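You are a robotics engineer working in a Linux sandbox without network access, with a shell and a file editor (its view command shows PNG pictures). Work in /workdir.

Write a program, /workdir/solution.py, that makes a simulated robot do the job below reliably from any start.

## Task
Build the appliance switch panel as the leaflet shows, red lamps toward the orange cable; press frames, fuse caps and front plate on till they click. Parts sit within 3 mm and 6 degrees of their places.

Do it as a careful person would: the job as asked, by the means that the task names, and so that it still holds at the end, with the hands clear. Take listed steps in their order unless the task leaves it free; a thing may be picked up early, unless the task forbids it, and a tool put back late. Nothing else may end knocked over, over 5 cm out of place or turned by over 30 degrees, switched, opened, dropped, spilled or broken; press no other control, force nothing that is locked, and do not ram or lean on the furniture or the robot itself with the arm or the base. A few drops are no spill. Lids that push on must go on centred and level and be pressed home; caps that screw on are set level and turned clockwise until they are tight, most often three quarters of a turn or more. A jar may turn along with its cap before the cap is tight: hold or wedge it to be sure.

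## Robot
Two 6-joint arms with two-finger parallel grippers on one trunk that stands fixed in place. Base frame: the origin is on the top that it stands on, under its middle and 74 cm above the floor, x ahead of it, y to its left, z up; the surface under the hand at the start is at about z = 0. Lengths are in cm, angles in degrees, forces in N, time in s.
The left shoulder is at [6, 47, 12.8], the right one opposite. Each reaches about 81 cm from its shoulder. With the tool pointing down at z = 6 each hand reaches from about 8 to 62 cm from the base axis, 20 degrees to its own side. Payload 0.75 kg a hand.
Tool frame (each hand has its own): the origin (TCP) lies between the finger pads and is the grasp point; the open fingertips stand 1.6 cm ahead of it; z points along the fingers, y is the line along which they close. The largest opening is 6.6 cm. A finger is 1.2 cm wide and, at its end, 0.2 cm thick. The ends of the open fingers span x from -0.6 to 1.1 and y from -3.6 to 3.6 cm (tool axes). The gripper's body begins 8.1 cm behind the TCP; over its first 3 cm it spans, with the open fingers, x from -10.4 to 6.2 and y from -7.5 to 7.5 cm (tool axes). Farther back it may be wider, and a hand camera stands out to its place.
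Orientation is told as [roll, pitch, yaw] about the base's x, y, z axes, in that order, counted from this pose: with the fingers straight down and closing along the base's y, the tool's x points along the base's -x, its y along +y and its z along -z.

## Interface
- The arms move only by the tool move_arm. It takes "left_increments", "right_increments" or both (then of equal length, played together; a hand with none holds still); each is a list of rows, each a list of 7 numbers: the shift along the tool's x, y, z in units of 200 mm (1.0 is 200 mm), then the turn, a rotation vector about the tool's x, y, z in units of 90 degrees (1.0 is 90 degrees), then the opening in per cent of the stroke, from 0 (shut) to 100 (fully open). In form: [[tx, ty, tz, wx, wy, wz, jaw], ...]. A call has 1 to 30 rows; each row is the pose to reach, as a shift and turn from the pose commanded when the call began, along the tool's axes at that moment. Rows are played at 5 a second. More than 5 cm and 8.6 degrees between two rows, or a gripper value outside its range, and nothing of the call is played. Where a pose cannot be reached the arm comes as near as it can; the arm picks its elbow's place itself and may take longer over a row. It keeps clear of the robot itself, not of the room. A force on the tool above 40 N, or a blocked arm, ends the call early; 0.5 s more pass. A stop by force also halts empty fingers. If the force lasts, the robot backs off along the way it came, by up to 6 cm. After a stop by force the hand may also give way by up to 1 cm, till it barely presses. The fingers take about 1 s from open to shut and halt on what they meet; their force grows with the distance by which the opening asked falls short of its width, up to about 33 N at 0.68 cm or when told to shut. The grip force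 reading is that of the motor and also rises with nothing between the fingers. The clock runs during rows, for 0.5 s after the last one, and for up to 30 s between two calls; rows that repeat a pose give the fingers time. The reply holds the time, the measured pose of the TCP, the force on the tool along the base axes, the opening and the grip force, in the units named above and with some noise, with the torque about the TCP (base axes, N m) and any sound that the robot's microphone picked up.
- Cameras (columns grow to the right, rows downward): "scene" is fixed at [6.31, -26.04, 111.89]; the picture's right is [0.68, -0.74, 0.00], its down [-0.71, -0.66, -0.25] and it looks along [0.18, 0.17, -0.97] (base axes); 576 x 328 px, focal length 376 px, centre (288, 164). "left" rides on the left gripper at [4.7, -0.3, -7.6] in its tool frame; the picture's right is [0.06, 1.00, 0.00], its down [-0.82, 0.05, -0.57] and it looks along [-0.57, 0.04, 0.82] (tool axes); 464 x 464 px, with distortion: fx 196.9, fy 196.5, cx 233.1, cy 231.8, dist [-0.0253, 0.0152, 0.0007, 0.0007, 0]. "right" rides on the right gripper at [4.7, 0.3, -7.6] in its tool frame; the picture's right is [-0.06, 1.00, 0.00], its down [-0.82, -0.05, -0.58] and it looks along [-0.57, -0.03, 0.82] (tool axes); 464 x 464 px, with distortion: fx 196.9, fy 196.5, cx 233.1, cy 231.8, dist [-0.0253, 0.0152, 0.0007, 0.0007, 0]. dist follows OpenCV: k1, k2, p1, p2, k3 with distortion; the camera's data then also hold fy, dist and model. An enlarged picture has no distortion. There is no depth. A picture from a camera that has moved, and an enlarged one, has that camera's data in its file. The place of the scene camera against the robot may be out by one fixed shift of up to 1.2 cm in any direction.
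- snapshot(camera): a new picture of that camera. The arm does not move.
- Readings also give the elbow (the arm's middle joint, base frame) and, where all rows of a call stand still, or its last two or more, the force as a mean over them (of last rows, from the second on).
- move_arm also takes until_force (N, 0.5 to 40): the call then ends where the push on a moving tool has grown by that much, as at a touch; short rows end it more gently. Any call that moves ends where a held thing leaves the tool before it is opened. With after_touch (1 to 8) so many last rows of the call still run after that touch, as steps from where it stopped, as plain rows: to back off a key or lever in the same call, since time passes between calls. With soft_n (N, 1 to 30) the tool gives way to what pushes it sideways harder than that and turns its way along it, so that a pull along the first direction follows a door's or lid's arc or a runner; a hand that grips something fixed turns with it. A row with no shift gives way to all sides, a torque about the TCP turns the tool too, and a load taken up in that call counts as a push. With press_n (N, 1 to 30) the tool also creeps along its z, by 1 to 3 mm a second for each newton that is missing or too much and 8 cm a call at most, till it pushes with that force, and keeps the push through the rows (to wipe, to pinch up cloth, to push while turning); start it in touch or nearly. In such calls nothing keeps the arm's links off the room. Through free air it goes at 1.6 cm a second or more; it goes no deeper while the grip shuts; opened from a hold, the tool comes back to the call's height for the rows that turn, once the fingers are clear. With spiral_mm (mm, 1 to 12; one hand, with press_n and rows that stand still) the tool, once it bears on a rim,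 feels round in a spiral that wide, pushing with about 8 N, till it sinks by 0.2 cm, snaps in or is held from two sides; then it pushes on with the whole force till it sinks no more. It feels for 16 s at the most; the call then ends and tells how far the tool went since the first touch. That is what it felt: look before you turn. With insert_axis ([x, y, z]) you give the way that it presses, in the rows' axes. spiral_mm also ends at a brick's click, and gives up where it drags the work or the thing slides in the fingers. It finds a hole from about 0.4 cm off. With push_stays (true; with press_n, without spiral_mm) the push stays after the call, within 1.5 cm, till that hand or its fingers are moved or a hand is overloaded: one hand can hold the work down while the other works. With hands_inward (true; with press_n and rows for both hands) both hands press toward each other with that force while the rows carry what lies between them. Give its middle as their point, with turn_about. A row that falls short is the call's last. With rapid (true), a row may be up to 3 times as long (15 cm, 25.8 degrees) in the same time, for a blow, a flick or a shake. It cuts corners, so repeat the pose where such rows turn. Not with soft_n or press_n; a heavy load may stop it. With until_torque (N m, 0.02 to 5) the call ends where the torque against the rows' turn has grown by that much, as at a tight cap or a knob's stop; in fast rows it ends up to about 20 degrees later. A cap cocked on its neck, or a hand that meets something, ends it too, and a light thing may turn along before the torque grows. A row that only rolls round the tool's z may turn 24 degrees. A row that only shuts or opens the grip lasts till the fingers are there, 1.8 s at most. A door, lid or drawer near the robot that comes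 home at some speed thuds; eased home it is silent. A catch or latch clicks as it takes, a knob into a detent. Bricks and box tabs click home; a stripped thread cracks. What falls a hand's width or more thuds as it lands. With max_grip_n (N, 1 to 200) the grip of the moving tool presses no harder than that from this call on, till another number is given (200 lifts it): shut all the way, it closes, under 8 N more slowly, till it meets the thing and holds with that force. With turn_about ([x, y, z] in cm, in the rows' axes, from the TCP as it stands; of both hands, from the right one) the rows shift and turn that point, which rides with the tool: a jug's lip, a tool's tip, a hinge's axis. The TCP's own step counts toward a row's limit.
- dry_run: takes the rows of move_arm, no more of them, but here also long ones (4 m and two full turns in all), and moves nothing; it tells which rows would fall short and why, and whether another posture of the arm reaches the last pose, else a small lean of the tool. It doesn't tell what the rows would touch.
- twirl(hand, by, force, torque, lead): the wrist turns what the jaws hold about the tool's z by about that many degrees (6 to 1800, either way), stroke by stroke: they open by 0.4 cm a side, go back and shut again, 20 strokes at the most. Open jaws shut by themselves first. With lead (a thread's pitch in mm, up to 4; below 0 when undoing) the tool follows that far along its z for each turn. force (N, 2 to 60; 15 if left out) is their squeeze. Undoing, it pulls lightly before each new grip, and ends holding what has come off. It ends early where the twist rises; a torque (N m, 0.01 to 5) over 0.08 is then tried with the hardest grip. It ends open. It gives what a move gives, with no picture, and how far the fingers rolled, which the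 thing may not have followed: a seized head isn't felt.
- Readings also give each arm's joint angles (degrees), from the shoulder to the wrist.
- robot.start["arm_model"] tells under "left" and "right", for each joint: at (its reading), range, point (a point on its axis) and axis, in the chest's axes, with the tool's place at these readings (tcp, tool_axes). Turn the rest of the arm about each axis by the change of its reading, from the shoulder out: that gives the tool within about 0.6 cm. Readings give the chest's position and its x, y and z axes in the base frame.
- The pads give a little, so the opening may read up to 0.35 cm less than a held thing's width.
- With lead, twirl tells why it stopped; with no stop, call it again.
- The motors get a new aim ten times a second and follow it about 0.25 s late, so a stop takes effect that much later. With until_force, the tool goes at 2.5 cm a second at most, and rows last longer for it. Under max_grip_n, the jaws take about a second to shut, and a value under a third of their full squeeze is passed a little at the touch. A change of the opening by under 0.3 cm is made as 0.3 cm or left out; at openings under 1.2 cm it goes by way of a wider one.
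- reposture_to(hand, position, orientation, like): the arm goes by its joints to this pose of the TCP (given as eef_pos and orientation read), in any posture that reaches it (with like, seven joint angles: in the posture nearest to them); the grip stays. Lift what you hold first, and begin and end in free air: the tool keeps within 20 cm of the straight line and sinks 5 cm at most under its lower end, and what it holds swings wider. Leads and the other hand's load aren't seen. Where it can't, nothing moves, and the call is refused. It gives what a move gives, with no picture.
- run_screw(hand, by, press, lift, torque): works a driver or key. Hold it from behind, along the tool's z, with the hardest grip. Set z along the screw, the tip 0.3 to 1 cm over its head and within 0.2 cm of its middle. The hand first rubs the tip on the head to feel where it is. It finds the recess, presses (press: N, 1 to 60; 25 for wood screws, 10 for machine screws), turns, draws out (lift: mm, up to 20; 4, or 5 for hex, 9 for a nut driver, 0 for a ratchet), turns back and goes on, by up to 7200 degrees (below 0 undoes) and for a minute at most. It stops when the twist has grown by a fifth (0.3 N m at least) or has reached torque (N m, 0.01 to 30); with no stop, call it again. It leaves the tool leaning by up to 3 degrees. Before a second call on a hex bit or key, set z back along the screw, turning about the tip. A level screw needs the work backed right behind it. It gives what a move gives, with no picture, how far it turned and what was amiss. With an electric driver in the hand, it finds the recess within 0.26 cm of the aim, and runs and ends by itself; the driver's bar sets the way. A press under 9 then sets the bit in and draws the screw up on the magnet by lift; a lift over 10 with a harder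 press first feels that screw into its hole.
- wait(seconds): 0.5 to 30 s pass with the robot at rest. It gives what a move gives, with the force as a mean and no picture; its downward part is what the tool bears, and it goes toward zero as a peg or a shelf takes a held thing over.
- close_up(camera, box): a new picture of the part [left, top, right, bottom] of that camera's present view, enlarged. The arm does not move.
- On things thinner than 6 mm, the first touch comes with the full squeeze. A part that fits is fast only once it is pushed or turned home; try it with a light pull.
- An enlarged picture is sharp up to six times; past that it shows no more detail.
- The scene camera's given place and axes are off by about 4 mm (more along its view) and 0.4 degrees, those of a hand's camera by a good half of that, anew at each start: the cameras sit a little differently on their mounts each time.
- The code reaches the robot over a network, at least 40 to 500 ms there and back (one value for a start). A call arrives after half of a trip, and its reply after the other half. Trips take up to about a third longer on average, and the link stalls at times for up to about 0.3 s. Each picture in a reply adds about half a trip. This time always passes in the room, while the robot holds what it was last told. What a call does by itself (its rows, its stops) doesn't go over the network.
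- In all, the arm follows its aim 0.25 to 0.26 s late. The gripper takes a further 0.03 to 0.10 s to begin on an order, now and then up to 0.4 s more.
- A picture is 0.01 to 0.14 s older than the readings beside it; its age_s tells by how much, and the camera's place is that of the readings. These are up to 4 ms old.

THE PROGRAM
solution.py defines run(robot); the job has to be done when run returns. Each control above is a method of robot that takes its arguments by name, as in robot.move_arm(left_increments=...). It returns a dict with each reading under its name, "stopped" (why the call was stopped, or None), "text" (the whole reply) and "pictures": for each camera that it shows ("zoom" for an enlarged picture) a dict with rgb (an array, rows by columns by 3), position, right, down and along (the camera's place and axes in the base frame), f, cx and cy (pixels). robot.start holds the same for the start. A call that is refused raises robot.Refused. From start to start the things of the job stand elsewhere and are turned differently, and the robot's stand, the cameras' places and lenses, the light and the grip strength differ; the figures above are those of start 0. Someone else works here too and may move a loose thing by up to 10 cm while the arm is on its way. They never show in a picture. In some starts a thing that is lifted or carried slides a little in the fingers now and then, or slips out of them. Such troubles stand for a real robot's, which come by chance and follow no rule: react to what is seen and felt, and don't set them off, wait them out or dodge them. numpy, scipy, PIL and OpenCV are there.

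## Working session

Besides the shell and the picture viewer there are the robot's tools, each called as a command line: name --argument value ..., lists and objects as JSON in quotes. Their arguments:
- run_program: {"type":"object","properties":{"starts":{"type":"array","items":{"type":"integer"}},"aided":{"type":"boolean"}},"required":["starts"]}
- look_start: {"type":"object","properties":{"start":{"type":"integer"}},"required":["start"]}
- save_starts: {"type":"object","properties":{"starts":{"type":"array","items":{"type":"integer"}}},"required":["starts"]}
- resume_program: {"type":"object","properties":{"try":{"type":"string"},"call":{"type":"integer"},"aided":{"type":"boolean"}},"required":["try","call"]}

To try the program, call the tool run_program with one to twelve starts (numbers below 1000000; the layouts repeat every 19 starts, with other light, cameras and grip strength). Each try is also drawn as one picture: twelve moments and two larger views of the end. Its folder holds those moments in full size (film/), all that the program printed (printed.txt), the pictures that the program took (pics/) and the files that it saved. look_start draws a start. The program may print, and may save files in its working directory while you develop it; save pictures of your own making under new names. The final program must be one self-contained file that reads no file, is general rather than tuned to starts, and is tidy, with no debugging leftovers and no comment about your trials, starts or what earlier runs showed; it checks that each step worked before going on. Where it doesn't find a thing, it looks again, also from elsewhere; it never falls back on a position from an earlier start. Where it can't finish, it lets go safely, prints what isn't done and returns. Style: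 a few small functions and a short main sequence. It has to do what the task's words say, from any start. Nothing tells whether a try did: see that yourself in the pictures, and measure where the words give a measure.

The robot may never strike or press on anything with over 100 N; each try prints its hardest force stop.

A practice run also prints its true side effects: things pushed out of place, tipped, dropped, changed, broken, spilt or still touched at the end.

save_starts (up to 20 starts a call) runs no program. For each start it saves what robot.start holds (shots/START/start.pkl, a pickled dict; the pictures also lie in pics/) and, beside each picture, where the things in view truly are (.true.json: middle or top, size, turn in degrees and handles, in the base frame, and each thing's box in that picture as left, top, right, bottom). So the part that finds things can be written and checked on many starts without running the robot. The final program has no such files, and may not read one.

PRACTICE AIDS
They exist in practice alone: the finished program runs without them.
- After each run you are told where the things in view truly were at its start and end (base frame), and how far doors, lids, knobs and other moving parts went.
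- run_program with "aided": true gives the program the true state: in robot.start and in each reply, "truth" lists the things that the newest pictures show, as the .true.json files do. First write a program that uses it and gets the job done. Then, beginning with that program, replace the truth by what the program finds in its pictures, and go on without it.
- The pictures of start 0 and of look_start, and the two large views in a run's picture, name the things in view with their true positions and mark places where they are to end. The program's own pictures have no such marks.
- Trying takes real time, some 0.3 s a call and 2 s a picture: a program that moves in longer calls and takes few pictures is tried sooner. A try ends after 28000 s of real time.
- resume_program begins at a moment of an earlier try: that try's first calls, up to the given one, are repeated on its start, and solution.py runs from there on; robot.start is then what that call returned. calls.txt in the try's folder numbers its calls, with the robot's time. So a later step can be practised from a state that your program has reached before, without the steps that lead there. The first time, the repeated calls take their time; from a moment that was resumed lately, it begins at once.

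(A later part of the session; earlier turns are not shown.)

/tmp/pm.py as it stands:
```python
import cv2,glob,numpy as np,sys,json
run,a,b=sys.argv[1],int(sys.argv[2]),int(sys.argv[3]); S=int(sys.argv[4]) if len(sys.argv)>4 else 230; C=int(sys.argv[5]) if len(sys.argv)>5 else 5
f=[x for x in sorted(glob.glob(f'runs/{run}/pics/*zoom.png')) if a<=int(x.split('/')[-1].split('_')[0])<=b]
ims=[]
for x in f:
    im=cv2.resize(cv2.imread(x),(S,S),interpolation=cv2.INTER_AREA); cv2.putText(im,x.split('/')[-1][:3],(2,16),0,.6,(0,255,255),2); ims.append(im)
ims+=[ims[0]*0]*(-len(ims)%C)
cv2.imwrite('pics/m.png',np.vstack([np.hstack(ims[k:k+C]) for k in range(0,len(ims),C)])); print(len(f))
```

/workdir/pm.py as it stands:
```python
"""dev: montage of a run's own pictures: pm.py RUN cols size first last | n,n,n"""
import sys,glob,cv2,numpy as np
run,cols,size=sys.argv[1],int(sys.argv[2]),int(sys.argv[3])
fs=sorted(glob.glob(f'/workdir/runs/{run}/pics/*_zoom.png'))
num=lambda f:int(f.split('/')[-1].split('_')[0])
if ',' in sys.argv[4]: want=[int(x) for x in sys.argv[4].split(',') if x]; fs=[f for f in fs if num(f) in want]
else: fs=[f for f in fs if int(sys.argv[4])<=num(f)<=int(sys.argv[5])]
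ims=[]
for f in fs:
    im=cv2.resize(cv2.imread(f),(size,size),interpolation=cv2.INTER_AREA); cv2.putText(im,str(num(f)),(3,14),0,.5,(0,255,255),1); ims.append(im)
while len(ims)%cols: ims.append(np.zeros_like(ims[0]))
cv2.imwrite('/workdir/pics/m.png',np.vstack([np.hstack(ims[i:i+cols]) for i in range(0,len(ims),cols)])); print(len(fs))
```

View /workdir/pics/m.png

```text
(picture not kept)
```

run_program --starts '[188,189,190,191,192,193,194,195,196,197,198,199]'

```text
start 188: the program ran to its end; ended at 1336 s after 764 calls; force stops 0; side effects: none; picture: runs/071_start188/film.png
truly, at the start (base frame, cm): fridge switch module middle [16.3, 11.7, 1.9], turned -144.0 degrees; fuse module middle [34.3, -24.0, 3.3], turned -86.0 degrees; cartridge fuse middle [23.0, -25.1, 2.5], turned -90.0 degrees; hood switch module middle [26.7, 28.0, 3.1], turned -35.0 degrees; fuse module middle [35.1, -33.8, 3.3], turned 11.0 degrees; cartridge fuse middle [23.0, -32.3, 2.5], turned -90.0 degrees; washer switch module middle [29.7, 14.0, 3.1], turned 11.0 degrees; fuse module middle [33.5, -48.7, 3.3], turned -87.0 degrees; cartridge fuse middle [23.0, -28.7, 2.5], turned -90.0 degrees; hob switch module middle [15.9, -2.8, 1.2], turned -55.0 degrees; fuse module middle [32.6, -42.3, 3.3], turned 44.0 degrees; cartridge fuse middle [23.0, -35.9, 2.5], turned -90.0 degrees; grid frame middle [45.5, 12.0, 2.3], turned -90.0 degrees; grid frame middle [36.7, 12.0, 2.3], turned -90.0 degrees; fuse cap middle [27.7, -24.0, 2.1], turned -90.0 degrees; fuse cap middle [27.7, -29.2, 2.1], turned -90.0 degrees
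truly, at the end (base frame, cm): fridge switch module middle [36.6, -5.2, 6.9], turned -90.0 degrees; fuse module middle [30.5, -5.3, 7.1], turned -90.0 degrees; hood switch module middle [36.6, -7.8, 6.9], turned -90.0 degrees; fuse module middle [30.5, -7.8, 7.1], turned 90.0 degrees; washer switch module middle [36.6, -10.3, 6.9], turned -90.0 degrees; fuse module middle [30.5, -12.9, 7.1], turned -90.0 degrees; hob switch module middle [36.6, -12.8, 6.9], turned -90.0 degrees; fuse module middle [30.5, -10.3, 7.1], turned 90.0 degrees; grid frame middle [30.5, -9.1, 6.9], turned -90.0 degrees; grid frame middle [36.5, -9.0, 6.9], turned -90.0 degrees; fuse cap middle [30.5, -5.3, 9.6], turned 105.0 degrees; fuse cap middle [30.5, -7.8, 9.6], turned 94.0 degrees; fuse cap middle [30.5, -10.3, 9.6], turned -105.0 degrees; fuse cap middle [30.5, -12.9, 9.6], turned 6.0 degrees; front plate middle [32.6, -9.0, 8.4], turned 90.0 degrees; switch box middle [34.5, -9.0, 4.3], turned -90.0 degrees
Stopped because no part for it could be found and reached. Not done: plate at x 0, y 0 in the box

start 189: the program ran to its end; ended at 1015 s after 689 calls; force stops 0; side effects: none; picture: runs/071_start189/film.png
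truly, at the start (base frame, cm): fridge switch module middle [15.0, -0.3, 1.9], turned -164.0 degrees; fuse module middle [36.4, -24.6, 3.3], turned -118.0 degrees; hood switch module middle [30.0, 30.0, 3.1], turned -11.0 degrees; fuse module middle [33.9, -29.6, 3.3], turned -89.0 degrees; washer switch module middle [21.7, 6.8, 3.1], turned 74.0 degrees; fuse module middle [34.3, -35.2, 3.3], turned -92.0 degrees; hob switch module middle [14.6, 25.7, 1.2], turned 17.0 degrees; fuse module middle [31.4, -44.7, 3.3], turned -31.0 degrees; grid frame middle [45.5, 12.0, 2.3], turned -90.0 degrees; grid frame middle [36.7, 12.0, 2.3], turned -90.0 degrees; fuse cap middle [27.7, -24.0, 2.1], turned -90.0 degrees; fuse cap middle [27.7, -29.2, 2.1], turned -90.0 degrees; fuse cap middle [27.7, -34.4, 2.1], turned -90.0 degrees; fuse cap middle [27.7, -39.6, 2.1], turned -90.0 degrees; front plate middle [45.5, -42.5, 3.9], turned -90.0 degrees; switch box middle [34.5, -9.0, 4.3], turned -90.0 degrees
truly, at the end (base frame, cm): fridge switch module middle [36.5, -5.2, 6.9], turned -90.0 degrees; fuse module middle [30.6, -5.3, 7.1], turned -90.0 degrees; hood switch module middle [36.6, -7.8, 6.9], turned -90.0 degrees; fuse module middle [30.5, -7.8, 7.1], turned -90.0 degrees; washer switch module middle [36.6, -10.3, 6.9], turned -89.0 degrees; fuse module middle [30.6, -10.3, 7.1], turned -90.0 degrees; hob switch module middle [36.6, -12.8, 6.9], turned -89.0 degrees; fuse module middle [30.5, -12.9, 7.1], turned 90.0 degrees; grid frame middle [30.6, -9.1, 6.9], turned -90.0 degrees; fuse cap middle [30.6, -5.3, 9.6], turned 6.0 degrees; fuse cap middle [30.5, -7.8, 9.6], turned 86.0 degrees; fuse cap middle [30.6, -10.3, 9.6], turned 20.0 degrees; fuse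 cap middle [30.5, -12.9, 9.6], turned 24.0 degrees; front plate middle [33.6, -9.1, 7.2], turned 90.0 degrees; switch box middle [34.6, -9.1, 4.3], turned -90.0 degrees; switch kit board middle [35.5, -9.0, 2.1], turned -90.0 degrees
The panel is built.

start 190: the program ran to its end; ended at 1019 s after 715 calls; force stops 0; side effects: none; picture: runs/071_start190/film.png
truly, at the start (base frame, cm): fridge switch module middle [24.0, 22.5, 3.1], turned -33.0 degrees; fuse module middle [34.3, -24.0, 3.3], turned -86.0 degrees; cartridge fuse middle [23.0, -25.1, 2.5], turned -90.0 degrees; hood switch module middle [28.0, 5.9, 3.1], turned -122.0 degrees; fuse module middle [31.2, -49.8, 3.3], turned -121.0 degrees; cartridge fuse middle [23.0, -32.3, 2.5], turned -90.0 degrees; washer switch module middle [14.9, -5.2, 1.9], turned 76.0 degrees; fuse module middle [34.5, -29.1, 3.3], turned -72.0 degrees; cartridge fuse middle [23.0, -28.7, 2.5], turned -90.0 degrees; hob switch module middle [21.6, 33.1, 3.1], turned 55.0 degrees; fuse module middle [47.5, -32.2, 3.3], turned 90.0 degrees; cartridge fuse middle [23.0, -35.9, 2.5], turned -90.0 degrees; grid frame middle [45.5, 12.0, 2.3], turned -90.0 degrees; grid frame middle [36.7, 12.0, 2.3], turned -90.0 degrees; fuse cap middle [27.7, -24.0, 2.1], turned -90.0 degrees; fuse cap middle [27.7, -29.2, 2.1], turned -90.0 degrees
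truly, at the end (base frame, cm): fridge switch module middle [36.4, -5.0, 6.9], turned -90.0 degrees; fuse module middle [30.5, -5.0, 7.1], turned -90.0 degrees; hood switch module middle [36.4, -7.6, 6.9], turned -90.0 degrees; fuse module middle [30.4, -12.7, 7.1], turned -90.0 degrees; washer switch module middle [36.5, -10.1, 6.9], turned -90.0 degrees; fuse module middle [30.4, -7.6, 7.1], turned -90.0 degrees; hob switch module middle [36.4, -12.7, 6.9], turned -90.0 degrees; fuse module middle [30.5, -10.1, 7.1], turned -90.0 degrees; grid frame middle [30.4, -8.9, 6.9], turned -90.0 degrees; grid frame middle [36.4, -8.9, 6.9], turned -90.0 degrees; fuse cap middle [30.5, -5.0, 9.6], turned 82.0 degrees; fuse cap middle [30.4, -7.6, 9.6], turned -135.0 degrees; fuse cap middle [30.5, -10.1, 9.6], turned -135.0 degrees; fuse cap middle [30.4, -12.7, 9.6], turned -164.0 degrees; front plate middle [33.4, -8.9, 7.2], turned 90.0 degrees; switch box middle [34.4, -8.9, 4.3], turned -90.0 degrees
The panel is built.

start 191: the program ran to its end; ended at 4577 s after 3340 calls; force stops 0; side effects: none; picture: runs/071_start191/film.png
truly, at the start (base frame, cm): fridge switch module middle [14.1, -5.8, 1.9], turned 131.0 degrees; fuse module middle [34.3, -14.0, 3.3], turned -86.0 degrees; cartridge fuse middle [23.0, -15.1, 2.5], turned -90.0 degrees; hood switch module middle [24.8, 28.1, 3.1], turned -105.0 degrees; fuse module middle [33.6, -25.5, 3.3], turned -49.0 degrees; cartridge fuse middle [23.0, -22.3, 2.5], turned -90.0 degrees; washer switch module middle [22.9, 17.2, 3.1], turned -27.0 degrees; fuse module middle [44.0, -22.5, 3.3], turned 93.0 degrees; cartridge fuse middle [23.0, -18.7, 2.5], turned -90.0 degrees;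 hob switch module middle [29.4, 41.9, 3.1], turned 30.0 degrees; fuse module middle [33.5, -36.6, 3.3], turned -65.0 degrees; cartridge fuse middle [23.0, -25.9, 2.5], turned -90.0 degrees; grid frame middle [45.5, 22.0, 2.3], turned -90.0 degrees; grid frame middle [36.7, 22.0, 2.3], turned -90.0 degrees; fuse cap middle [27.7, -14.0, 2.1], turned -90.0 degrees; fuse cap middle [27.7, -19.2, 2.1], turned -90.0 degrees
truly, at the end (base frame, cm): fridge switch module middle [36.5, 4.7, 6.9], turned -89.0 degrees; fuse module middle [30.4, 4.6, 7.1], turned 91.0 degrees; cartridge fuse middle [30.4, 4.6, 8.8], turned 39.0 degrees; hood switch module middle [36.5, 2.1, 6.9], turned -89.0 degrees; fuse module middle [30.5, -0.5, 7.1], turned -89.0 degrees; cartridge fuse middle [30.6, 2.1, 8.8], turned 17.0 degrees; washer switch module middle [36.5, -0.4, 6.9], turned -89.0 degrees; fuse module middle [30.5, 2.1, 7.1], turned 91.0 degrees; cartridge fuse middle [30.5, -0.5, 8.8], turned 37.0 degrees; hob switch module middle [36.6, -3.0, 6.9], turned -90.0 degrees; fuse module middle [30.6, -3.0, 7.1], turned -89.0 degrees; grid frame middle [30.5, 0.8, 6.9], turned -89.0 degrees; grid frame middle [36.5, 0.9, 6.9], turned 90.0 degrees; fuse cap middle [33.6, 7.3, 8.2], turned -161.0 degrees; fuse cap middle [28.6, -19.5, 2.0], turned -111.0 degrees; fuse cap middle [30.4, 4.6, 9.7], turned 41.0 degrees
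Stopped because it failed too often. Not done: cap at x -3, y -1.27 in the box; cap at x -3, y -3.81 in the box; plate at x 0, y 0 in the box

start 192: the program ran to its end; ended at 1330 s after 790 calls; force stops 0; side effects: none; picture: runs/071_start192/film.png
truly, at the start (base frame, cm): fridge switch module middle [16.4, 15.3, 1.9], turned 75.0 degrees; fuse module middle [37.1, -22.0, 3.3], turned 102.0 degrees; cartridge fuse middle [23.0, -15.1, 2.5], turned -90.0 degrees; hood switch module middle [14.8, 33.7, 1.2], turned -147.0 degrees; fuse module middle [45.9, -21.7, 3.3], turned 72.0 degrees; cartridge fuse middle [23.0, -22.3, 2.5], turned -90.0 degrees; fuse module middle [30.6, -39.3, 3.3], turned 77.0 degrees; cartridge fuse middle [23.0, -18.7, 2.5], turned -90.0 degrees; hob switch module middle [27.5, 22.8, 3.1], turned -77.0 degrees; fuse module middle [34.7, -32.3, 3.3], turned -171.0 degrees; cartridge fuse middle [23.0, -25.9, 2.5], turned -90.0 degrees; grid frame middle [45.5, 22.0, 2.3], turned -90.0 degrees; grid frame middle [36.7, 22.0, 2.3], turned -90.0 degrees; fuse cap middle [27.7, -14.0, 2.1], turned -90.0 degrees; fuse cap middle [27.7, -19.2, 2.1], turned -90.0 degrees; fuse cap middle [27.7, -24.4, 2.1], turned -90.0 degrees
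truly, at the end (base frame, cm): fridge switch module middle [36.5, 4.9, 6.9], turned -90.0 degrees; fuse module middle [30.5, 4.9, 7.1], turned -90.0 degrees; cartridge fuse middle [30.5, 4.8, 8.8], turned 21.0 degrees; hood switch module middle [36.5, 2.4, 6.9], turned -90.0 degrees; fuse module middle [30.5, 2.3, 7.1], turned -90.0 degrees; washer switch module middle [36.4, -0.2, 6.9], turned -90.0 degrees; fuse module middle [30.5, -2.7, 7.1], turned -90.0 degrees; hob switch module middle [36.5, -2.8, 6.9], turned -90.0 degrees; fuse module middle [30.5, -0.2, 7.1], turned -90.0 degrees; grid frame middle [30.5, 1.1, 6.9], turned -90.0 degrees; grid frame middle [36.5, 1.1, 6.9], turned 90.0 degrees; fuse cap middle [30.5, 4.9, 9.6], turned 165.0 degrees; fuse cap middle [30.5, 2.3, 9.6], turned 33.0 degrees; fuse cap middle [30.5, -0.2, 9.6], turned 44.0 degrees; fuse cap middle [30.5, -2.7, 9.6], turned 52.0 degrees; front plate middle [33.5, 1.1, 7.2], turned 90.0 degrees
The panel is built.

start 193: the program ran to its end; ended at 1152 s after 744 calls; force stops 0; side effects: none; picture: runs/071_start193/film.png
truly, at the start (base frame, cm): fridge switch module middle [20.2, 12.9, 3.1], turned 158.0 degrees; fuse module middle [34.3, -14.0, 3.3], turned -86.0 degrees; cartridge fuse middle [23.0, -15.1, 2.5], turned -90.0 degrees; hood switch module middle [20.5, 28.4, 3.1], turned 91.0 degrees; fuse module middle [36.2, -19.6, 3.3], turned -113.0 degrees; cartridge fuse middle [23.0, -22.3, 2.5], turned -90.0 degrees; washer switch module middle [13.7, 6.0, 1.9], turned -71.0 degrees; fuse module middle [31.1, -40.3, 3.3], turned 50.0 degrees; cartridge fuse middle [23.0, -18.7, 2.5], turned -90.0 degrees; hob switch module middle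 [24.7, 19.0, 3.1], turned 82.0 degrees; fuse module middle [32.3, -30.2, 3.3], turned 15.0 degrees; cartridge fuse middle [23.0, -25.9, 2.5], turned -90.0 degrees; grid frame middle [45.5, 22.0, 2.3], turned -90.0 degrees; grid frame middle [36.7, 22.0, 2.3], turned -90.0 degrees; fuse cap middle [27.7, -14.0, 2.1], turned -90.0 degrees; fuse cap middle [27.7, -19.2, 2.1], turned -90.0 degrees
truly, at the end (base frame, cm): fridge switch module middle [36.5, 5.1, 6.9], turned -90.0 degrees; fuse module middle [30.5, 5.0, 7.1], turned -90.0 degrees; hood switch module middle [36.6, 2.6, 6.9], turned -90.0 degrees; fuse module middle [30.5, 2.5, 7.1], turned 90.0 degrees; washer switch module middle [36.5, 0.0, 6.9], turned -90.0 degrees; fuse module middle [30.5, -2.6, 7.1], turned 90.0 degrees; hob switch module middle [36.6, -2.6, 6.9], turned -90.0 degrees; fuse module middle [30.6, 0.0, 7.1], turned 90.0 degrees; grid frame middle [30.6, 1.3, 6.9], turned -90.0 degrees; grid frame middle [36.6, 1.3, 6.9], turned 90.0 degrees; fuse cap middle [30.5, 5.0, 9.6], turned 168.0 degrees; fuse cap middle [30.5, 2.5, 9.6], turned 168.0 degrees; fuse cap middle [30.6, 0.0, 9.6], turned 39.0 degrees; fuse cap middle [30.5, -2.6, 9.6], turned 45.0 degrees; front plate middle [33.6, 1.3, 7.2], turned -90.0 degrees
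The panel is built.

start 194: the program ran to its end; ended at 1251 s after 781 calls; force stops 0; side effects: none; picture: runs/071_start194/film.png
truly, at the start (base frame, cm): fridge switch module middle [17.2, 25.3, 2.4], turned -63.0 degrees; fuse module middle [34.3, -9.0, 3.3], turned -86.0 degrees; cartridge fuse middle [23.0, -10.1, 2.5], turned -90.0 degrees; hood switch module middle [15.5, 11.8, 1.2], turned -156.0 degrees; fuse module middle [35.7, -14.8, 3.3], turned -116.0 degrees; cartridge fuse middle [23.0, -17.3, 2.5], turned -90.0 degrees; washer switch module middle [16.3, -6.5, 1.9], turned -62.0 degrees; fuse module middle [32.2, -24.0, 3.3], turned 170.0 degrees; cartridge fuse middle [23.0, -13.7, 2.5], turned -90.0 degrees; hob switch module middle [20.1, 33.7, 3.1], turned -86.0 degrees; fuse module middle [32.5, -34.4, 3.3], turned 145.0 degrees; cartridge fuse middle [23.0, -20.9, 2.5], turned -90.0 degrees; grid frame middle [45.5, 27.0, 2.3], turned -90.0 degrees; grid frame middle [36.7, 27.0, 2.3], turned -90.0 degrees; fuse cap middle [27.7, -9.0, 2.1], turned -90.0 degrees; fuse cap middle [27.7, -14.2, 2.1], turned -90.0 degrees
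truly, at the end (base frame, cm): fridge switch module middle [36.3, 9.9, 6.9], turned -90.0 degrees; fuse module middle [30.3, 9.8, 7.1], turned -89.0 degrees; cartridge fuse middle [30.3, 9.8, 8.8], turned -24.0 degrees; hood switch module middle [36.3, 7.3, 6.9], turned -90.0 degrees; fuse module middle [30.3, 7.3, 7.1], turned 90.0 degrees; washer switch module middle [36.3, 4.8, 6.9], turned -90.0 degrees; fuse module middle [30.3, 4.8, 7.1], turned 90.0 degrees; cartridge fuse middle [30.2, 4.7, 8.8], turned 163.0 degrees; hob switch module middle [36.3, 2.3, 6.9], turned -90.0 degrees; fuse module middle [30.3, 2.2, 7.1], turned 90.0 degrees; grid frame middle [30.3, 6.1, 6.9], turned -90.0 degrees; grid frame middle [36.3, 6.1, 6.9], turned 90.0 degrees; fuse cap middle [30.3, 9.8, 9.6], turned -42.0 degrees; fuse cap middle [30.3, 7.3, 9.6], turned 170.0 degrees; fuse cap middle [30.3, 4.8, 9.6], turned 31.0 degrees; fuse cap middle [30.3, 2.2, 9.6], turned 173.0 degrees
The panel is built.

start 195: the program ran to its end; ended at 1344 s after 714 calls; force stops 0; side effects: none; picture: runs/071_start195/film.png
truly, at the start (base frame, cm): fridge switch module middle [16.0, 13.1, 1.9], turned -25.0 degrees; fuse module middle [34.3, -9.0, 3.3], turned -86.0 degrees; cartridge fuse middle [23.0, -10.1, 2.5], turned -90.0 degrees; hood switch module middle [15.5, 25.3, 1.9], turned -58.0 degrees; fuse module middle [33.9, -14.6, 3.3], turned -89.0 degrees; cartridge fuse middle [23.0, -17.3, 2.5], turned -90.0 degrees; washer switch module middle [20.8, 16.6, 3.1], turned 178.0 degrees; fuse module middle [34.3, -20.2, 3.3], turned -92.0 degrees; cartridge fuse middle [23.0, -13.7, 2.5], turned -90.0 degrees; hob switch module middle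 [23.1, 31.4, 3.1], turned -1.0 degrees; fuse module middle [32.1, -29.7, 3.3], turned -2.0 degrees; cartridge fuse middle [23.0, -20.9, 2.5], turned -90.0 degrees; grid frame middle [45.5, 27.0, 2.3], turned -90.0 degrees; grid frame middle [36.7, 27.0, 2.3], turned -90.0 degrees; fuse cap middle [27.0, -7.3, 2.1], turned -127.0 degrees; fuse cap middle [27.7, -14.2, 2.1], turned -90.0 degrees
truly, at the end (base frame, cm): fridge switch module middle [36.4, 9.9, 6.9], turned -89.0 degrees; fuse module middle [30.4, 9.8, 7.1], turned -89.0 degrees; hood switch module middle [36.4, 7.3, 6.9], turned -89.0 degrees; fuse module middle [30.4, 7.2, 7.1], turned 91.0 degrees; washer switch module middle [36.5, 4.8, 6.9], turned -90.0 degrees; fuse module middle [30.4, 4.6, 7.1], turned 91.0 degrees; hob switch module middle [36.5, 2.3, 6.9], turned -89.0 degrees; fuse module middle [30.4, 2.1, 7.1], turned -89.0 degrees; grid frame middle [30.4, 6.0, 6.9], turned 91.0 degrees; grid frame middle [36.4, 6.0, 6.9], turned -89.0 degrees; fuse cap middle [30.4, 9.8, 9.6], turned -139.0 degrees; fuse cap middle [30.4, 7.2, 9.6], turned 14.0 degrees; fuse cap middle [30.4, 4.6, 9.6], turned 171.0 degrees; fuse cap middle [30.4, 2.1, 9.6], turned 160.0 degrees; front plate middle [33.4, 6.0, 7.2], turned 91.0 degrees; switch box middle [34.4, 6.0, 4.3], turned -89.0 degrees
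The panel is built.

start 196: the program ran to its end; ended at 1086 s after 730 calls; force stops 0; side effects: none; picture: runs/071_start196/film.png
truly, at the start (base frame, cm): fridge switch module middle [15.0, 14.2, 1.9], turned 4.0 degrees; fuse module middle [34.3, -9.0, 3.3], turned -86.0 degrees; cartridge fuse middle [23.0, -10.1, 2.5], turned -90.0 degrees; hood switch module middle [26.8, 42.8, 3.1], turned -141.0 degrees; fuse module middle [33.9, -14.6, 3.3], turned -89.0 degrees; cartridge fuse middle [23.0, -17.3, 2.5], turned -90.0 degrees; washer switch module middle [17.4, 26.5, 2.4], turned 106.0 degrees; fuse module middle [34.3, -20.2, 3.3], turned -92.0 degrees; cartridge fuse middle [23.0, -13.7, 2.5], turned -90.0 degrees; hob switch module middle [15.7, 7.9, 1.2], turned 150.0 degrees; fuse module middle [33.5, -29.8, 3.3], turned 62.0 degrees; cartridge fuse middle [23.0, -20.9, 2.5], turned -90.0 degrees; grid frame middle [45.5, 27.0, 2.3], turned -90.0 degrees; grid frame middle [36.7, 27.0, 2.3], turned -90.0 degrees; fuse cap middle [27.7, -9.0, 2.1], turned -90.0 degrees; fuse cap middle [27.7, -14.2, 2.1], turned -90.0 degrees
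truly, at the end (base frame, cm): fridge switch module middle [36.5, 9.8, 6.9], turned -90.0 degrees; fuse module middle [30.5, 9.8, 7.1], turned -90.0 degrees; hood switch module middle [36.5, 7.3, 6.9], turned -90.0 degrees; fuse module middle [30.5, 7.2, 7.1], turned 90.0 degrees; washer switch module middle [36.5, 4.7, 6.9], turned -90.0 degrees; fuse module middle [30.5, 4.7, 7.1], turned 90.0 degrees; hob switch module middle [36.5, 2.2, 6.9], turned -90.0 degrees; fuse module middle [30.5, 2.1, 7.1], turned -90.0 degrees; grid frame middle [30.5, 6.0, 6.9], turned 90.0 degrees; grid frame middle [36.5, 6.0, 6.9], turned -90.0 degrees; fuse cap middle [30.5, 9.8, 9.6], turned -133.0 degrees; fuse cap middle [30.5, 7.2, 9.6], turned 17.0 degrees; fuse cap middle [30.5, 4.7, 9.6], turned 30.0 degrees; fuse cap middle [30.5, 2.1, 9.6], turned 46.0 degrees; front plate middle [33.5, 6.0, 7.2], turned 90.0 degrees; switch box middle [34.5, 6.0, 4.3], turned -90.0 degrees
The panel is built.

start 197: the program ran to its end; ended at 989 s after 711 calls; force stops 0; side effects: none; picture: runs/071_start197/film.png
truly, at the start (base frame, cm): fridge switch module middle [13.3, 6.5, 1.9], turned 13.0 degrees; fuse module middle [32.3, -35.7, 3.3], turned -103.0 degrees; cartridge fuse middle [23.0, -15.1, 2.5], turned -90.0 degrees; hood switch module middle [15.3, 20.1, 1.9], turned -98.0 degrees; fuse module middle [35.2, -15.5, 3.3], turned 142.0 degrees; cartridge fuse middle [23.0, -22.3, 2.5], turned -90.0 degrees; washer switch module middle [22.0, 17.9, 3.1], turned -65.0 degrees; fuse module middle [34.3, -25.2, 3.3], turned -92.0 degrees; cartridge fuse middle [23.0, -18.7, 2.5], turned -90.0 degrees; hob switch module middle [21.3,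 28.8, 3.1], turned -122.0 degrees; fuse module middle [33.9, -30.8, 3.3], turned -95.0 degrees; cartridge fuse middle [23.0, -25.9, 2.5], turned -90.0 degrees; grid frame middle [45.5, 22.0, 2.3], turned -90.0 degrees; grid frame middle [36.7, 22.0, 2.3], turned -90.0 degrees; fuse cap middle [27.7, -14.0, 2.1], turned -90.0 degrees; fuse cap middle [27.7, -19.2, 2.1], turned -90.0 degrees
truly, at the end (base frame, cm): fridge switch module middle [36.6, 4.7, 6.9], turned -90.0 degrees; fuse module middle [30.6, -2.9, 7.1], turned 90.0 degrees; cartridge fuse middle [30.6, 4.6, 8.8], turned 24.0 degrees; hood switch module middle [36.6, 2.2, 6.9], turned -90.0 degrees; fuse module middle [30.6, 4.7, 7.1], turned 90.0 degrees; washer switch module middle [36.6, -0.3, 6.9], turned -90.0 degrees; fuse module middle [30.6, 2.1, 7.1], turned 90.0 degrees; hob switch module middle [36.6, -2.9, 6.9], turned -89.0 degrees; fuse module middle [30.6, -0.4, 7.1], turned 90.0 degrees; grid frame middle [30.6, 0.9, 6.9], turned -90.0 degrees; grid frame middle [36.6, 0.9, 6.9], turned 90.0 degrees; fuse cap middle [30.6, 4.7, 9.6], turned 165.0 degrees; fuse cap middle [30.6, 2.1, 9.6], turned 26.0 degrees; fuse cap middle [30.6, -0.4, 9.6], turned 44.0 degrees; fuse cap middle [30.6, -2.9, 9.6], turned 49.0 degrees; front plate middle [33.6, 0.9, 7.2], turned 90.0 degrees
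The panel is built.

start 198: the program ran to its end; ended at 1371 s after 798 calls; force stops 0; side effects: none; picture: runs/071_start198/film.png
truly, at the start (base frame, cm): fridge switch module middle [26.6, 30.4, 3.1], turned -80.0 degrees; fuse module middle [33.5, -18.5, 3.3], turned -149.0 degrees; cartridge fuse middle [23.0, -15.1, 2.5], turned -90.0 degrees; hood switch module middle [19.9, 11.5, 3.1], turned -60.0 degrees; fuse module middle [31.2, -36.6, 3.3], turned 115.0 degrees; cartridge fuse middle [23.0, -22.3, 2.5], turned -90.0 degrees; washer switch module middle [16.5, 26.8, 1.2], turned 167.0 degrees; fuse module middle [34.3, -25.2, 3.3], turned -92.0 degrees; cartridge fuse middle [23.0, -18.7, 2.5], turned -90.0 degrees; hob switch module middle [19.7, 1.0, 3.1], turned 58.0 degrees; fuse module middle [33.9, -30.8, 3.3], turned -95.0 degrees; cartridge fuse middle [23.0, -25.9, 2.5], turned -90.0 degrees; grid frame middle [45.5, 22.0, 2.3], turned -90.0 degrees; grid frame middle [36.7, 22.0, 2.3], turned -90.0 degrees; fuse cap middle [27.7, -14.0, 2.1], turned -90.0 degrees; fuse cap middle [27.7, -19.2, 2.1], turned -90.0 degrees
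truly, at the end (base frame, cm): fridge switch module middle [36.5, 5.1, 6.9], turned -91.0 degrees; fuse module middle [30.5, 5.1, 7.1], turned 89.0 degrees; hood switch module middle [36.4, 2.6, 6.9], turned -91.0 degrees; fuse module middle [30.3, -2.5, 7.1], turned 89.0 degrees; washer switch module middle [36.4, 0.0, 6.9], turned -91.0 degrees; fuse module middle [30.4, 2.6, 7.1], turned 89.0 degrees; hob switch module middle [36.3, -2.5, 6.9], turned -91.0 degrees; fuse module middle [30.3, 0.1, 7.1], turned -91.0 degrees; grid frame middle [30.4, 1.4, 6.9], turned -91.0 degrees; grid frame middle [36.4, 1.3, 6.9], turned 89.0 degrees; fuse cap middle [30.5, 5.1, 9.6], turned 165.0 degrees; fuse cap middle [30.4, 2.6, 9.6], turned 23.0 degrees; fuse cap middle [30.3, 0.1, 9.6], turned 44.0 degrees; fuse cap middle [30.3, -2.5, 9.6], turned 44.0 degrees; front plate middle [33.4, 1.3, 7.2], turned -91.0 degrees
The panel is built.

start 199: the program ran to its end; ended at 1229 s after 702 calls; force stops 0; side effects: none; picture: runs/071_start199/film.png
truly, at the start (base frame, cm): fridge switch module middle [17.3, -3.1, 1.9], turned 14.0 degrees; fuse module middle [34.3, -14.0, 3.3], turned -86.0 degrees; cartridge fuse middle [23.0, -15.1, 2.5], turned -90.0 degrees; hood switch module middle [23.7, 18.0, 3.1], turned -81.0 degrees; fuse module middle [33.9, -19.6, 3.3], turned -89.0 degrees; washer switch module middle [13.5, 16.8, 1.9], turned -19.0 degrees; fuse module middle [33.4, -25.6, 3.3], turned 113.0 degrees; hob switch module middle [22.2, 22.4, 3.1], turned 93.0 degrees; fuse module middle [31.1, -32.5, 3.3], turned 0.0 degrees; grid frame middle [45.5, 22.0, 2.3], turned -90.0 degrees; grid frame middle [36.7, 22.0, 2.3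], turned -90.0 degrees; fuse cap middle [27.7, -14.0, 2.1], turned -90.0 degrees; fuse cap middle [27.7, -19.2, 2.1], turned -90.0 degrees; fuse cap middle [27.7, -24.4, 2.1], turned -90.0 degrees; fuse cap middle [27.7, -29.6, 2.1], turned -90.0 degrees; front plate middle [45.5, -32.5, 3.9], turned -90.0 degrees
truly, at the end (base frame, cm): fridge switch module middle [36.7, 4.9, 6.9], turned -90.0 degrees; fuse module middle [30.7, 4.9, 7.1], turned -90.0 degrees; cartridge fuse middle [30.6, 4.9, 8.8], turned 172.0 degrees; hood switch module middle [36.7, 2.4, 6.9], turned -90.0 degrees; fuse module middle [30.7, 2.3, 7.1], turned 90.0 degrees; washer switch module middle [36.7, -0.2, 6.9], turned -90.0 degrees; fuse module middle [30.7, -0.2, 7.1], turned -90.0 degrees; hob switch module middle [36.8, -2.7, 6.9], turned -90.0 degrees; fuse module middle [30.7, -2.7, 7.1], turned 90.0 degrees; grid frame middle [30.7, 1.1, 6.9], turned -90.0 degrees; grid frame middle [36.7, 1.2, 6.9], turned 90.0 degrees; fuse cap middle [30.7, 4.9, 9.6], turned 163.0 degrees; fuse cap middle [30.7, 2.3, 9.6], turned 25.0 degrees; fuse cap middle [30.7, -0.2, 9.6], turned 43.0 degrees; fuse cap middle [30.7, -2.7, 9.6], turned 177.0 degrees; front plate middle [33.7, 1.1, 7.2], turned -90.0 degrees
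The panel is built.
```

```bash
cd /workdir; ls runs/071_start188/pics | grep zoom.png | tail -60 | tr '\n' ' '; echo; awk '{t=$2; d=t-p; p=t; if ($1>=660 && $1<=730) printf "%s:%s(%.1f) ", $1, substr($4,1,4), d}' runs/071_start188/calls.txt
```

```text
605_zoom.png 606_zoom.png 622_zoom.png 625_zoom.png 627_zoom.png 630_zoom.png 632_zoom.png 635_zoom.png 636_zoom.png 646_zoom.png 647_zoom.png 664_zoom.png 666_zoom.png 668_zoom.png 671_zoom.png 673_zoom.png 675_zoom.png 676_zoom.png 691_zoom.png 693_zoom.png 695_zoom.png 698_zoom.png 700_zoom.png 702_zoom.png 703_zoom.png 712_zoom.png 713_zoom.png 730_zoom.png 733_zoom.png 735_zoom.png 739_zoom.png 741_zoom.png 744_zoom.png 745_zoom.png 746_zoom.png 751_zoom.png 752_zoom.png 753_zoom.png 766_zoom.png 768_zoom.png 770_zoom.png 773_zoom.png 776_zoom.png 778_zoom.png 781_zoom.png 784_zoom.png 788_zoom.png 791_zoom.png 793_zoom.png 796_zoom.png 799_zoom.png 802_zoom.png 804_zoom.png 806_zoom.png 808_zoom.png 811_zoom.png 814_zoom.png 818_zoom.png 820_zoom.png 822_zoom.png 
660:move(1.4) 661:move(1.3) 662:move(1.4) 663:move(1.2) 664:move(1.2) 665:move(1.1) 666:move(1.0) 667:move(2.8) 668:move(1.6) 669:wait(1.2) 670:repo(1.0) 671:clos(0.3) 672:move(6.2) 673:move(3.6) 674:clos(0.3) 675:move(2.3) 676:clos(0.3) 677:move(2.0) 678:move(1.4) 679:move(2.2) 680:clos(0.2) 681:move(1.9) 682:clos(0.3) 683:move(5.5) 684:move(3.6) 685:clos(0.3) 686:clos(0.6) 687:clos(1.7) 688:move(3.6) 689:move(1.3) 690:move(1.4) 691:move(1.4) 692:clos(0.2) 693:clos(0.8) 694:clos(1.6) 695:move(3.5) 696:move(1.4) 697:move(1.4) 698:move(1.4) 699:move(1.4) 700:move(1.4) 701:move(2.0) 702:move(1.6) 703:wait(1.2) 704:repo(1.0) 705:move(4.6) 706:clos(0.2) 707:move(3.1) 708:clos(0.3) 709:move(3.3) 710:clos(0.2) 711:move(4.7) 712:move(4.0) 713:clos(0.2) 714:move(4.5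) 715:move(3.0) 716:clos(0.3) 717:move(3.0) 718:clos(0.3) 719:move(3.1) 720:move(4.0) 721:clos(0.2) 722:move(4.4) 723:move(4.0) 724:clos(0.2) 725:move(4.4) 726:move(3.4) 727:clos(0.2) 728:move(3.5) 729:move(2.8) 730:clos(0.3) 
```

```bash
cd /workdir && python3 /tmp/pm.py 071_start188 730 766 250 5
```

```text
12
```

View /workdir/pics/m.png

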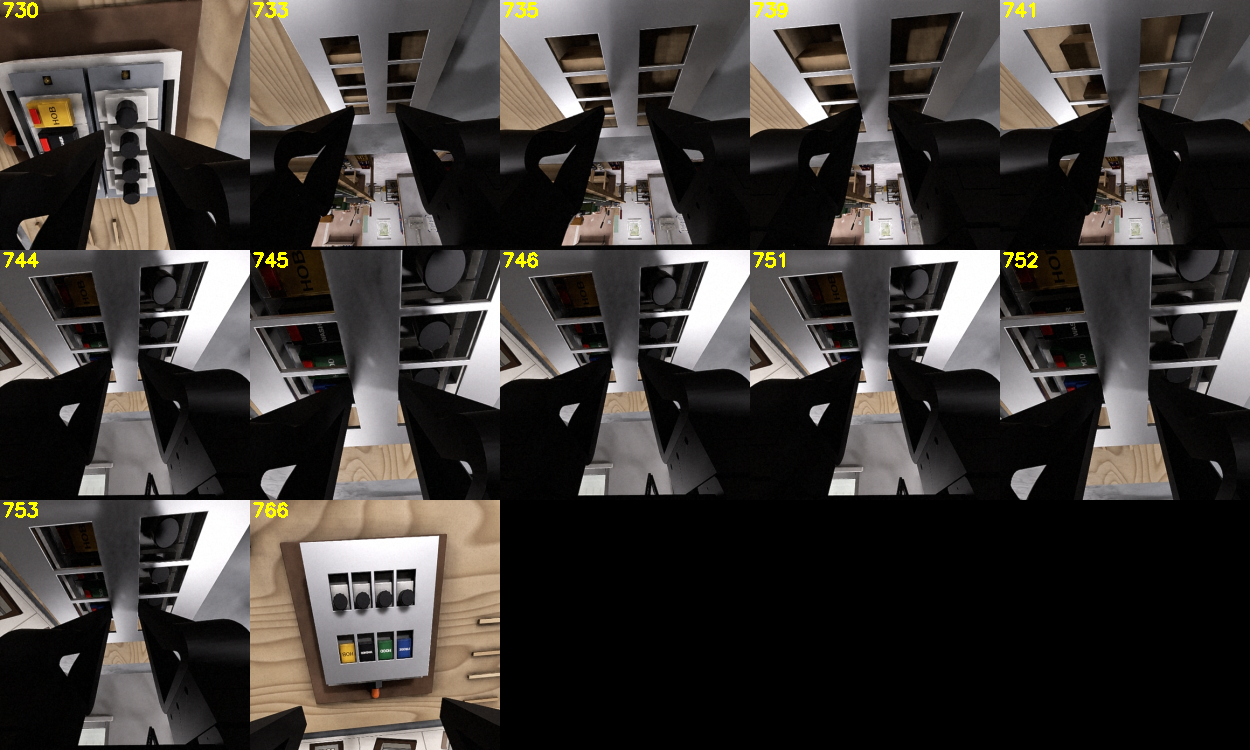

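```bash
cd /workdir && awk '{t=$2; d=t-p; p=t; if ($1>=500 && $1<=680) printf "%s:%s(%.1f) ", $1, substr($4,1,1), d}' runs/071_start191/calls.txt; echo; python3 /tmp/pm.py 071_start191 565 700 160 8
```

```text
500:m(1.3) 501:m(1.3) 502:m(1.2) 503:c(0.2) 504:m(1.8) 505:w(1.1) 506:r(0.9) 507:c(0.1) 508:c(0.5) 509:m(1.9) 510:m(1.3) 511:m(1.3) 512:c(0.1) 513:m(2.4) 514:m(1.4) 515:w(1.2) 516:r(0.8) 517:c(0.2) 518:c(1.0) 519:m(6.3) 520:c(0.2) 521:m(1.7) 522:c(0.1) 523:m(1.6) 524:m(2.0) 525:c(0.2) 526:m(1.6) 527:c(0.1) 528:m(5.3) 529:m(2.1) 530:c(0.1) 531:c(0.5) 532:m(2.0) 533:m(1.2) 534:m(1.3) 535:m(1.3) 536:m(1.2) 537:m(1.3) 538:c(0.1) 539:m(2.5) 540:m(1.4) 541:w(1.2) 542:r(0.9) 543:c(0.1) 544:c(1.0) 545:m(4.9) 546:c(0.2) 547:m(1.7) 548:c(0.2) 549:m(1.5) 550:m(2.0) 551:c(0.2) 552:m(1.5) 553:c(0.2) 554:m(5.2) 555:m(2.1) 556:c(0.2) 557:c(0.3) 558:m(2.0) 559:m(1.3) 560:m(1.2) 561:m(1.3) 562:m(1.1) 563:m(1.0) 564:m(1.1) 565:m(1.1) 566:m(0.8) 567:m(1.9) 568:m(1.5) 569:w(1.1) 570:r(0.9) 571:c(0.2) 572:c(0.8) 573:m(4.0) 574:c(0.2) 575:c(0.8) 576:m(4.1) 577:c(0.2) 578:c(0.6) 579:m(1.7) 580:w(1.1) 581:r(0.9) 582:m(3.9) 583:m(3.8) 584:c(0.2) 585:m(2.6) 586:c(0.2) 587:m(4.3) 588:m(3.9) 589:c(0.1) 590:m(4.1) 591:m(3.9) 592:c(0.1) 593:c(0.4) 594:m(2.9) 595:c(0.1) 596:m(3.4) 597:m(3.8) 598:c(0.2) 599:c(0.3) 600:m(4.1) 601:m(2.5) 602:c(0.1) 603:m(2.7) 604:m(3.1) 605:c(0.2) 606:m(3.1) 607:m(3.8) 608:c(0.2) 609:m(4.2) 610:c(0.1) 611:m(2.9) 612:m(2.5) 613:c(0.2) 614:m(2.7) 615:m(2.7) 616:c(0.1) 617:m(3.0) 618:m(3.9) 619:c(0.1) 620:c(0.4) 621:m(4.1) 622:c(0.1) 623:m(3.0) 624:m(2.4) 625:c(0.2) 626:m(2.7) 627:m(2.6) 628:c(0.2) 629:c(0.4) 630:m(2.8) 631:c(0.1) 632:m(2.8) 633:m(2.4) 634:c(0.2) 635:c(0.5) 636:m(2.6) 637:m(2.5) 638:c(0.2) 639:m(2.7) 640:m(3.9) 641:c(0.2) 642:m(9.2) 643:c(0.2) 644:m(3.9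) 645:c(0.2) 646:m(5.7) 647:c(0.2) 648:m(3.9) 649:c(0.2) 650:m(6.4) 651:c(0.2) 652:m(5.2) 653:c(0.1) 654:m(6.2) 655:m(5.1) 656:m(1.4) 657:c(0.2) 658:m(1.9) 659:c(0.1) 660:m(1.5) 661:m(1.3) 662:m(1.4) 663:m(1.3) 664:m(2.0) 665:c(0.2) 666:m(1.6) 667:c(0.1) 668:m(5.2) 669:m(2.1) 670:c(0.1) 671:c(0.4) 672:m(1.9) 673:m(1.2) 674:m(1.3) 675:m(1.3) 676:m(1.2) 677:m(1.3) 678:m(1.3) 679:m(1.3) 680:m(1.2) 
50
```

View /workdir/pics/m.png

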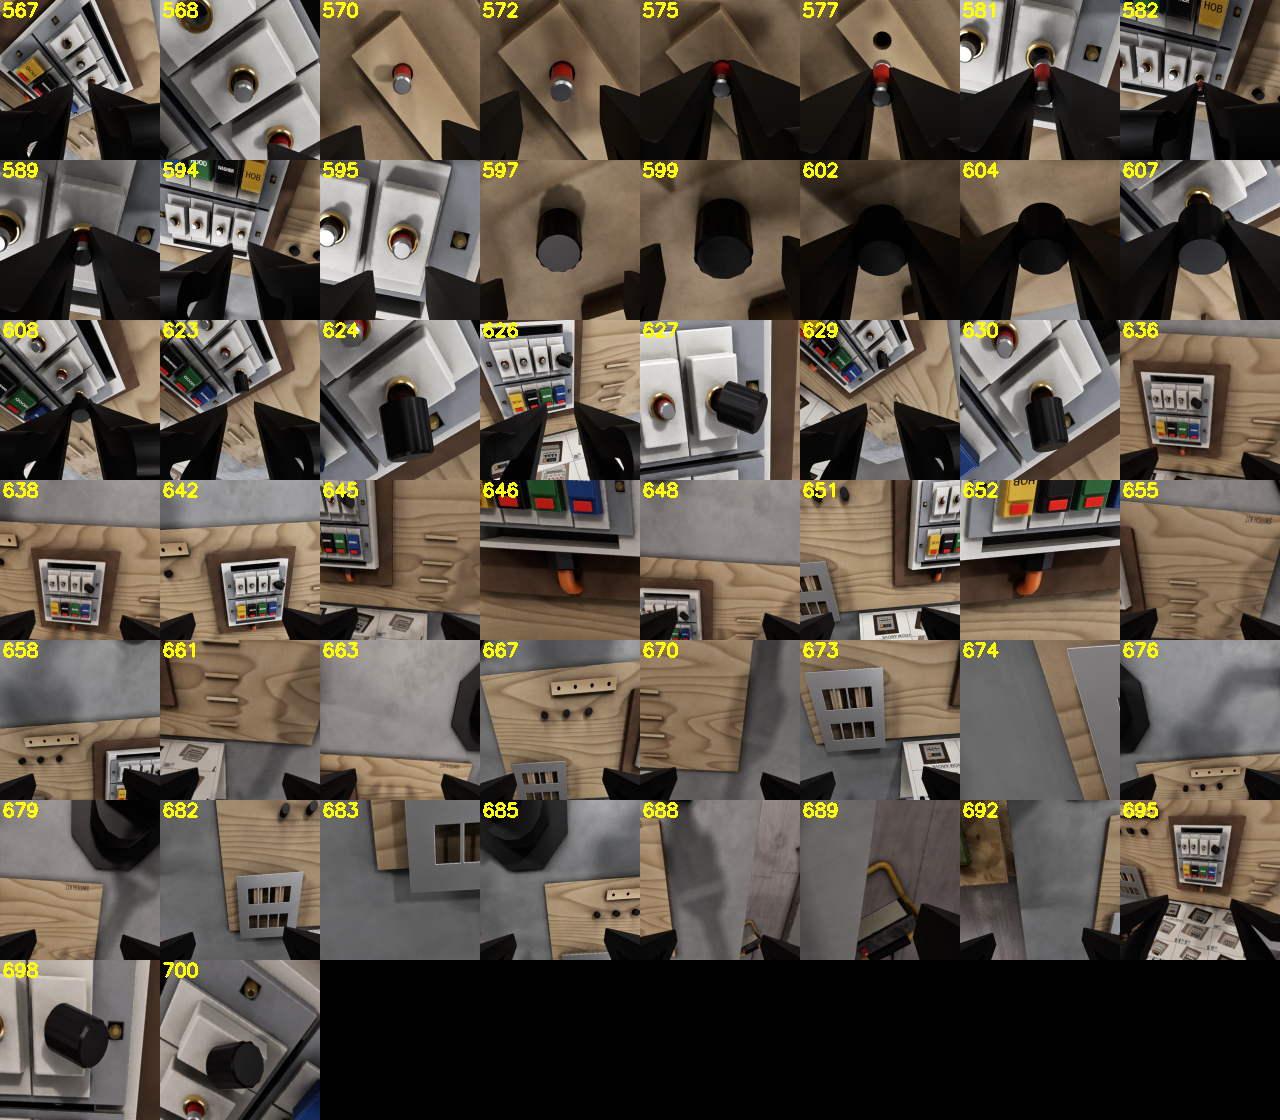

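```bash
cd /workdir; cmp solution.py old/final_068.py && echo same; wc -l solution.py; ls; ls runs | tail -15
```

```text
same
1582 solution.py
__pycache__
build.py
calls.py
caps.py
chain.py
clips.py
dev.py
dims.py
dn.py
drift.py
exp.py
fake.py
final.py
flow.py
harness.py
held.py
hook_stress.txt
hook_stress2.txt
hyp.py
hyp2.py
hyp3.py
hyp4.py
hyp5.py
mg.py
mont.py
nv.py
old
pics
pk.py
pm.py
pr.py
raw.py
rb.py
resume.txt
runs
shots
slides.py
sm.sh
solution.py
src
start0
stiff.py
truth.pkl
truth_all.txt
068_start187
069_start184
070_start184
071_start188
071_start189
071_start190
071_start191
071_start192
071_start193
071_start194
071_start195
071_start196
071_start197
071_start198
071_start199
```

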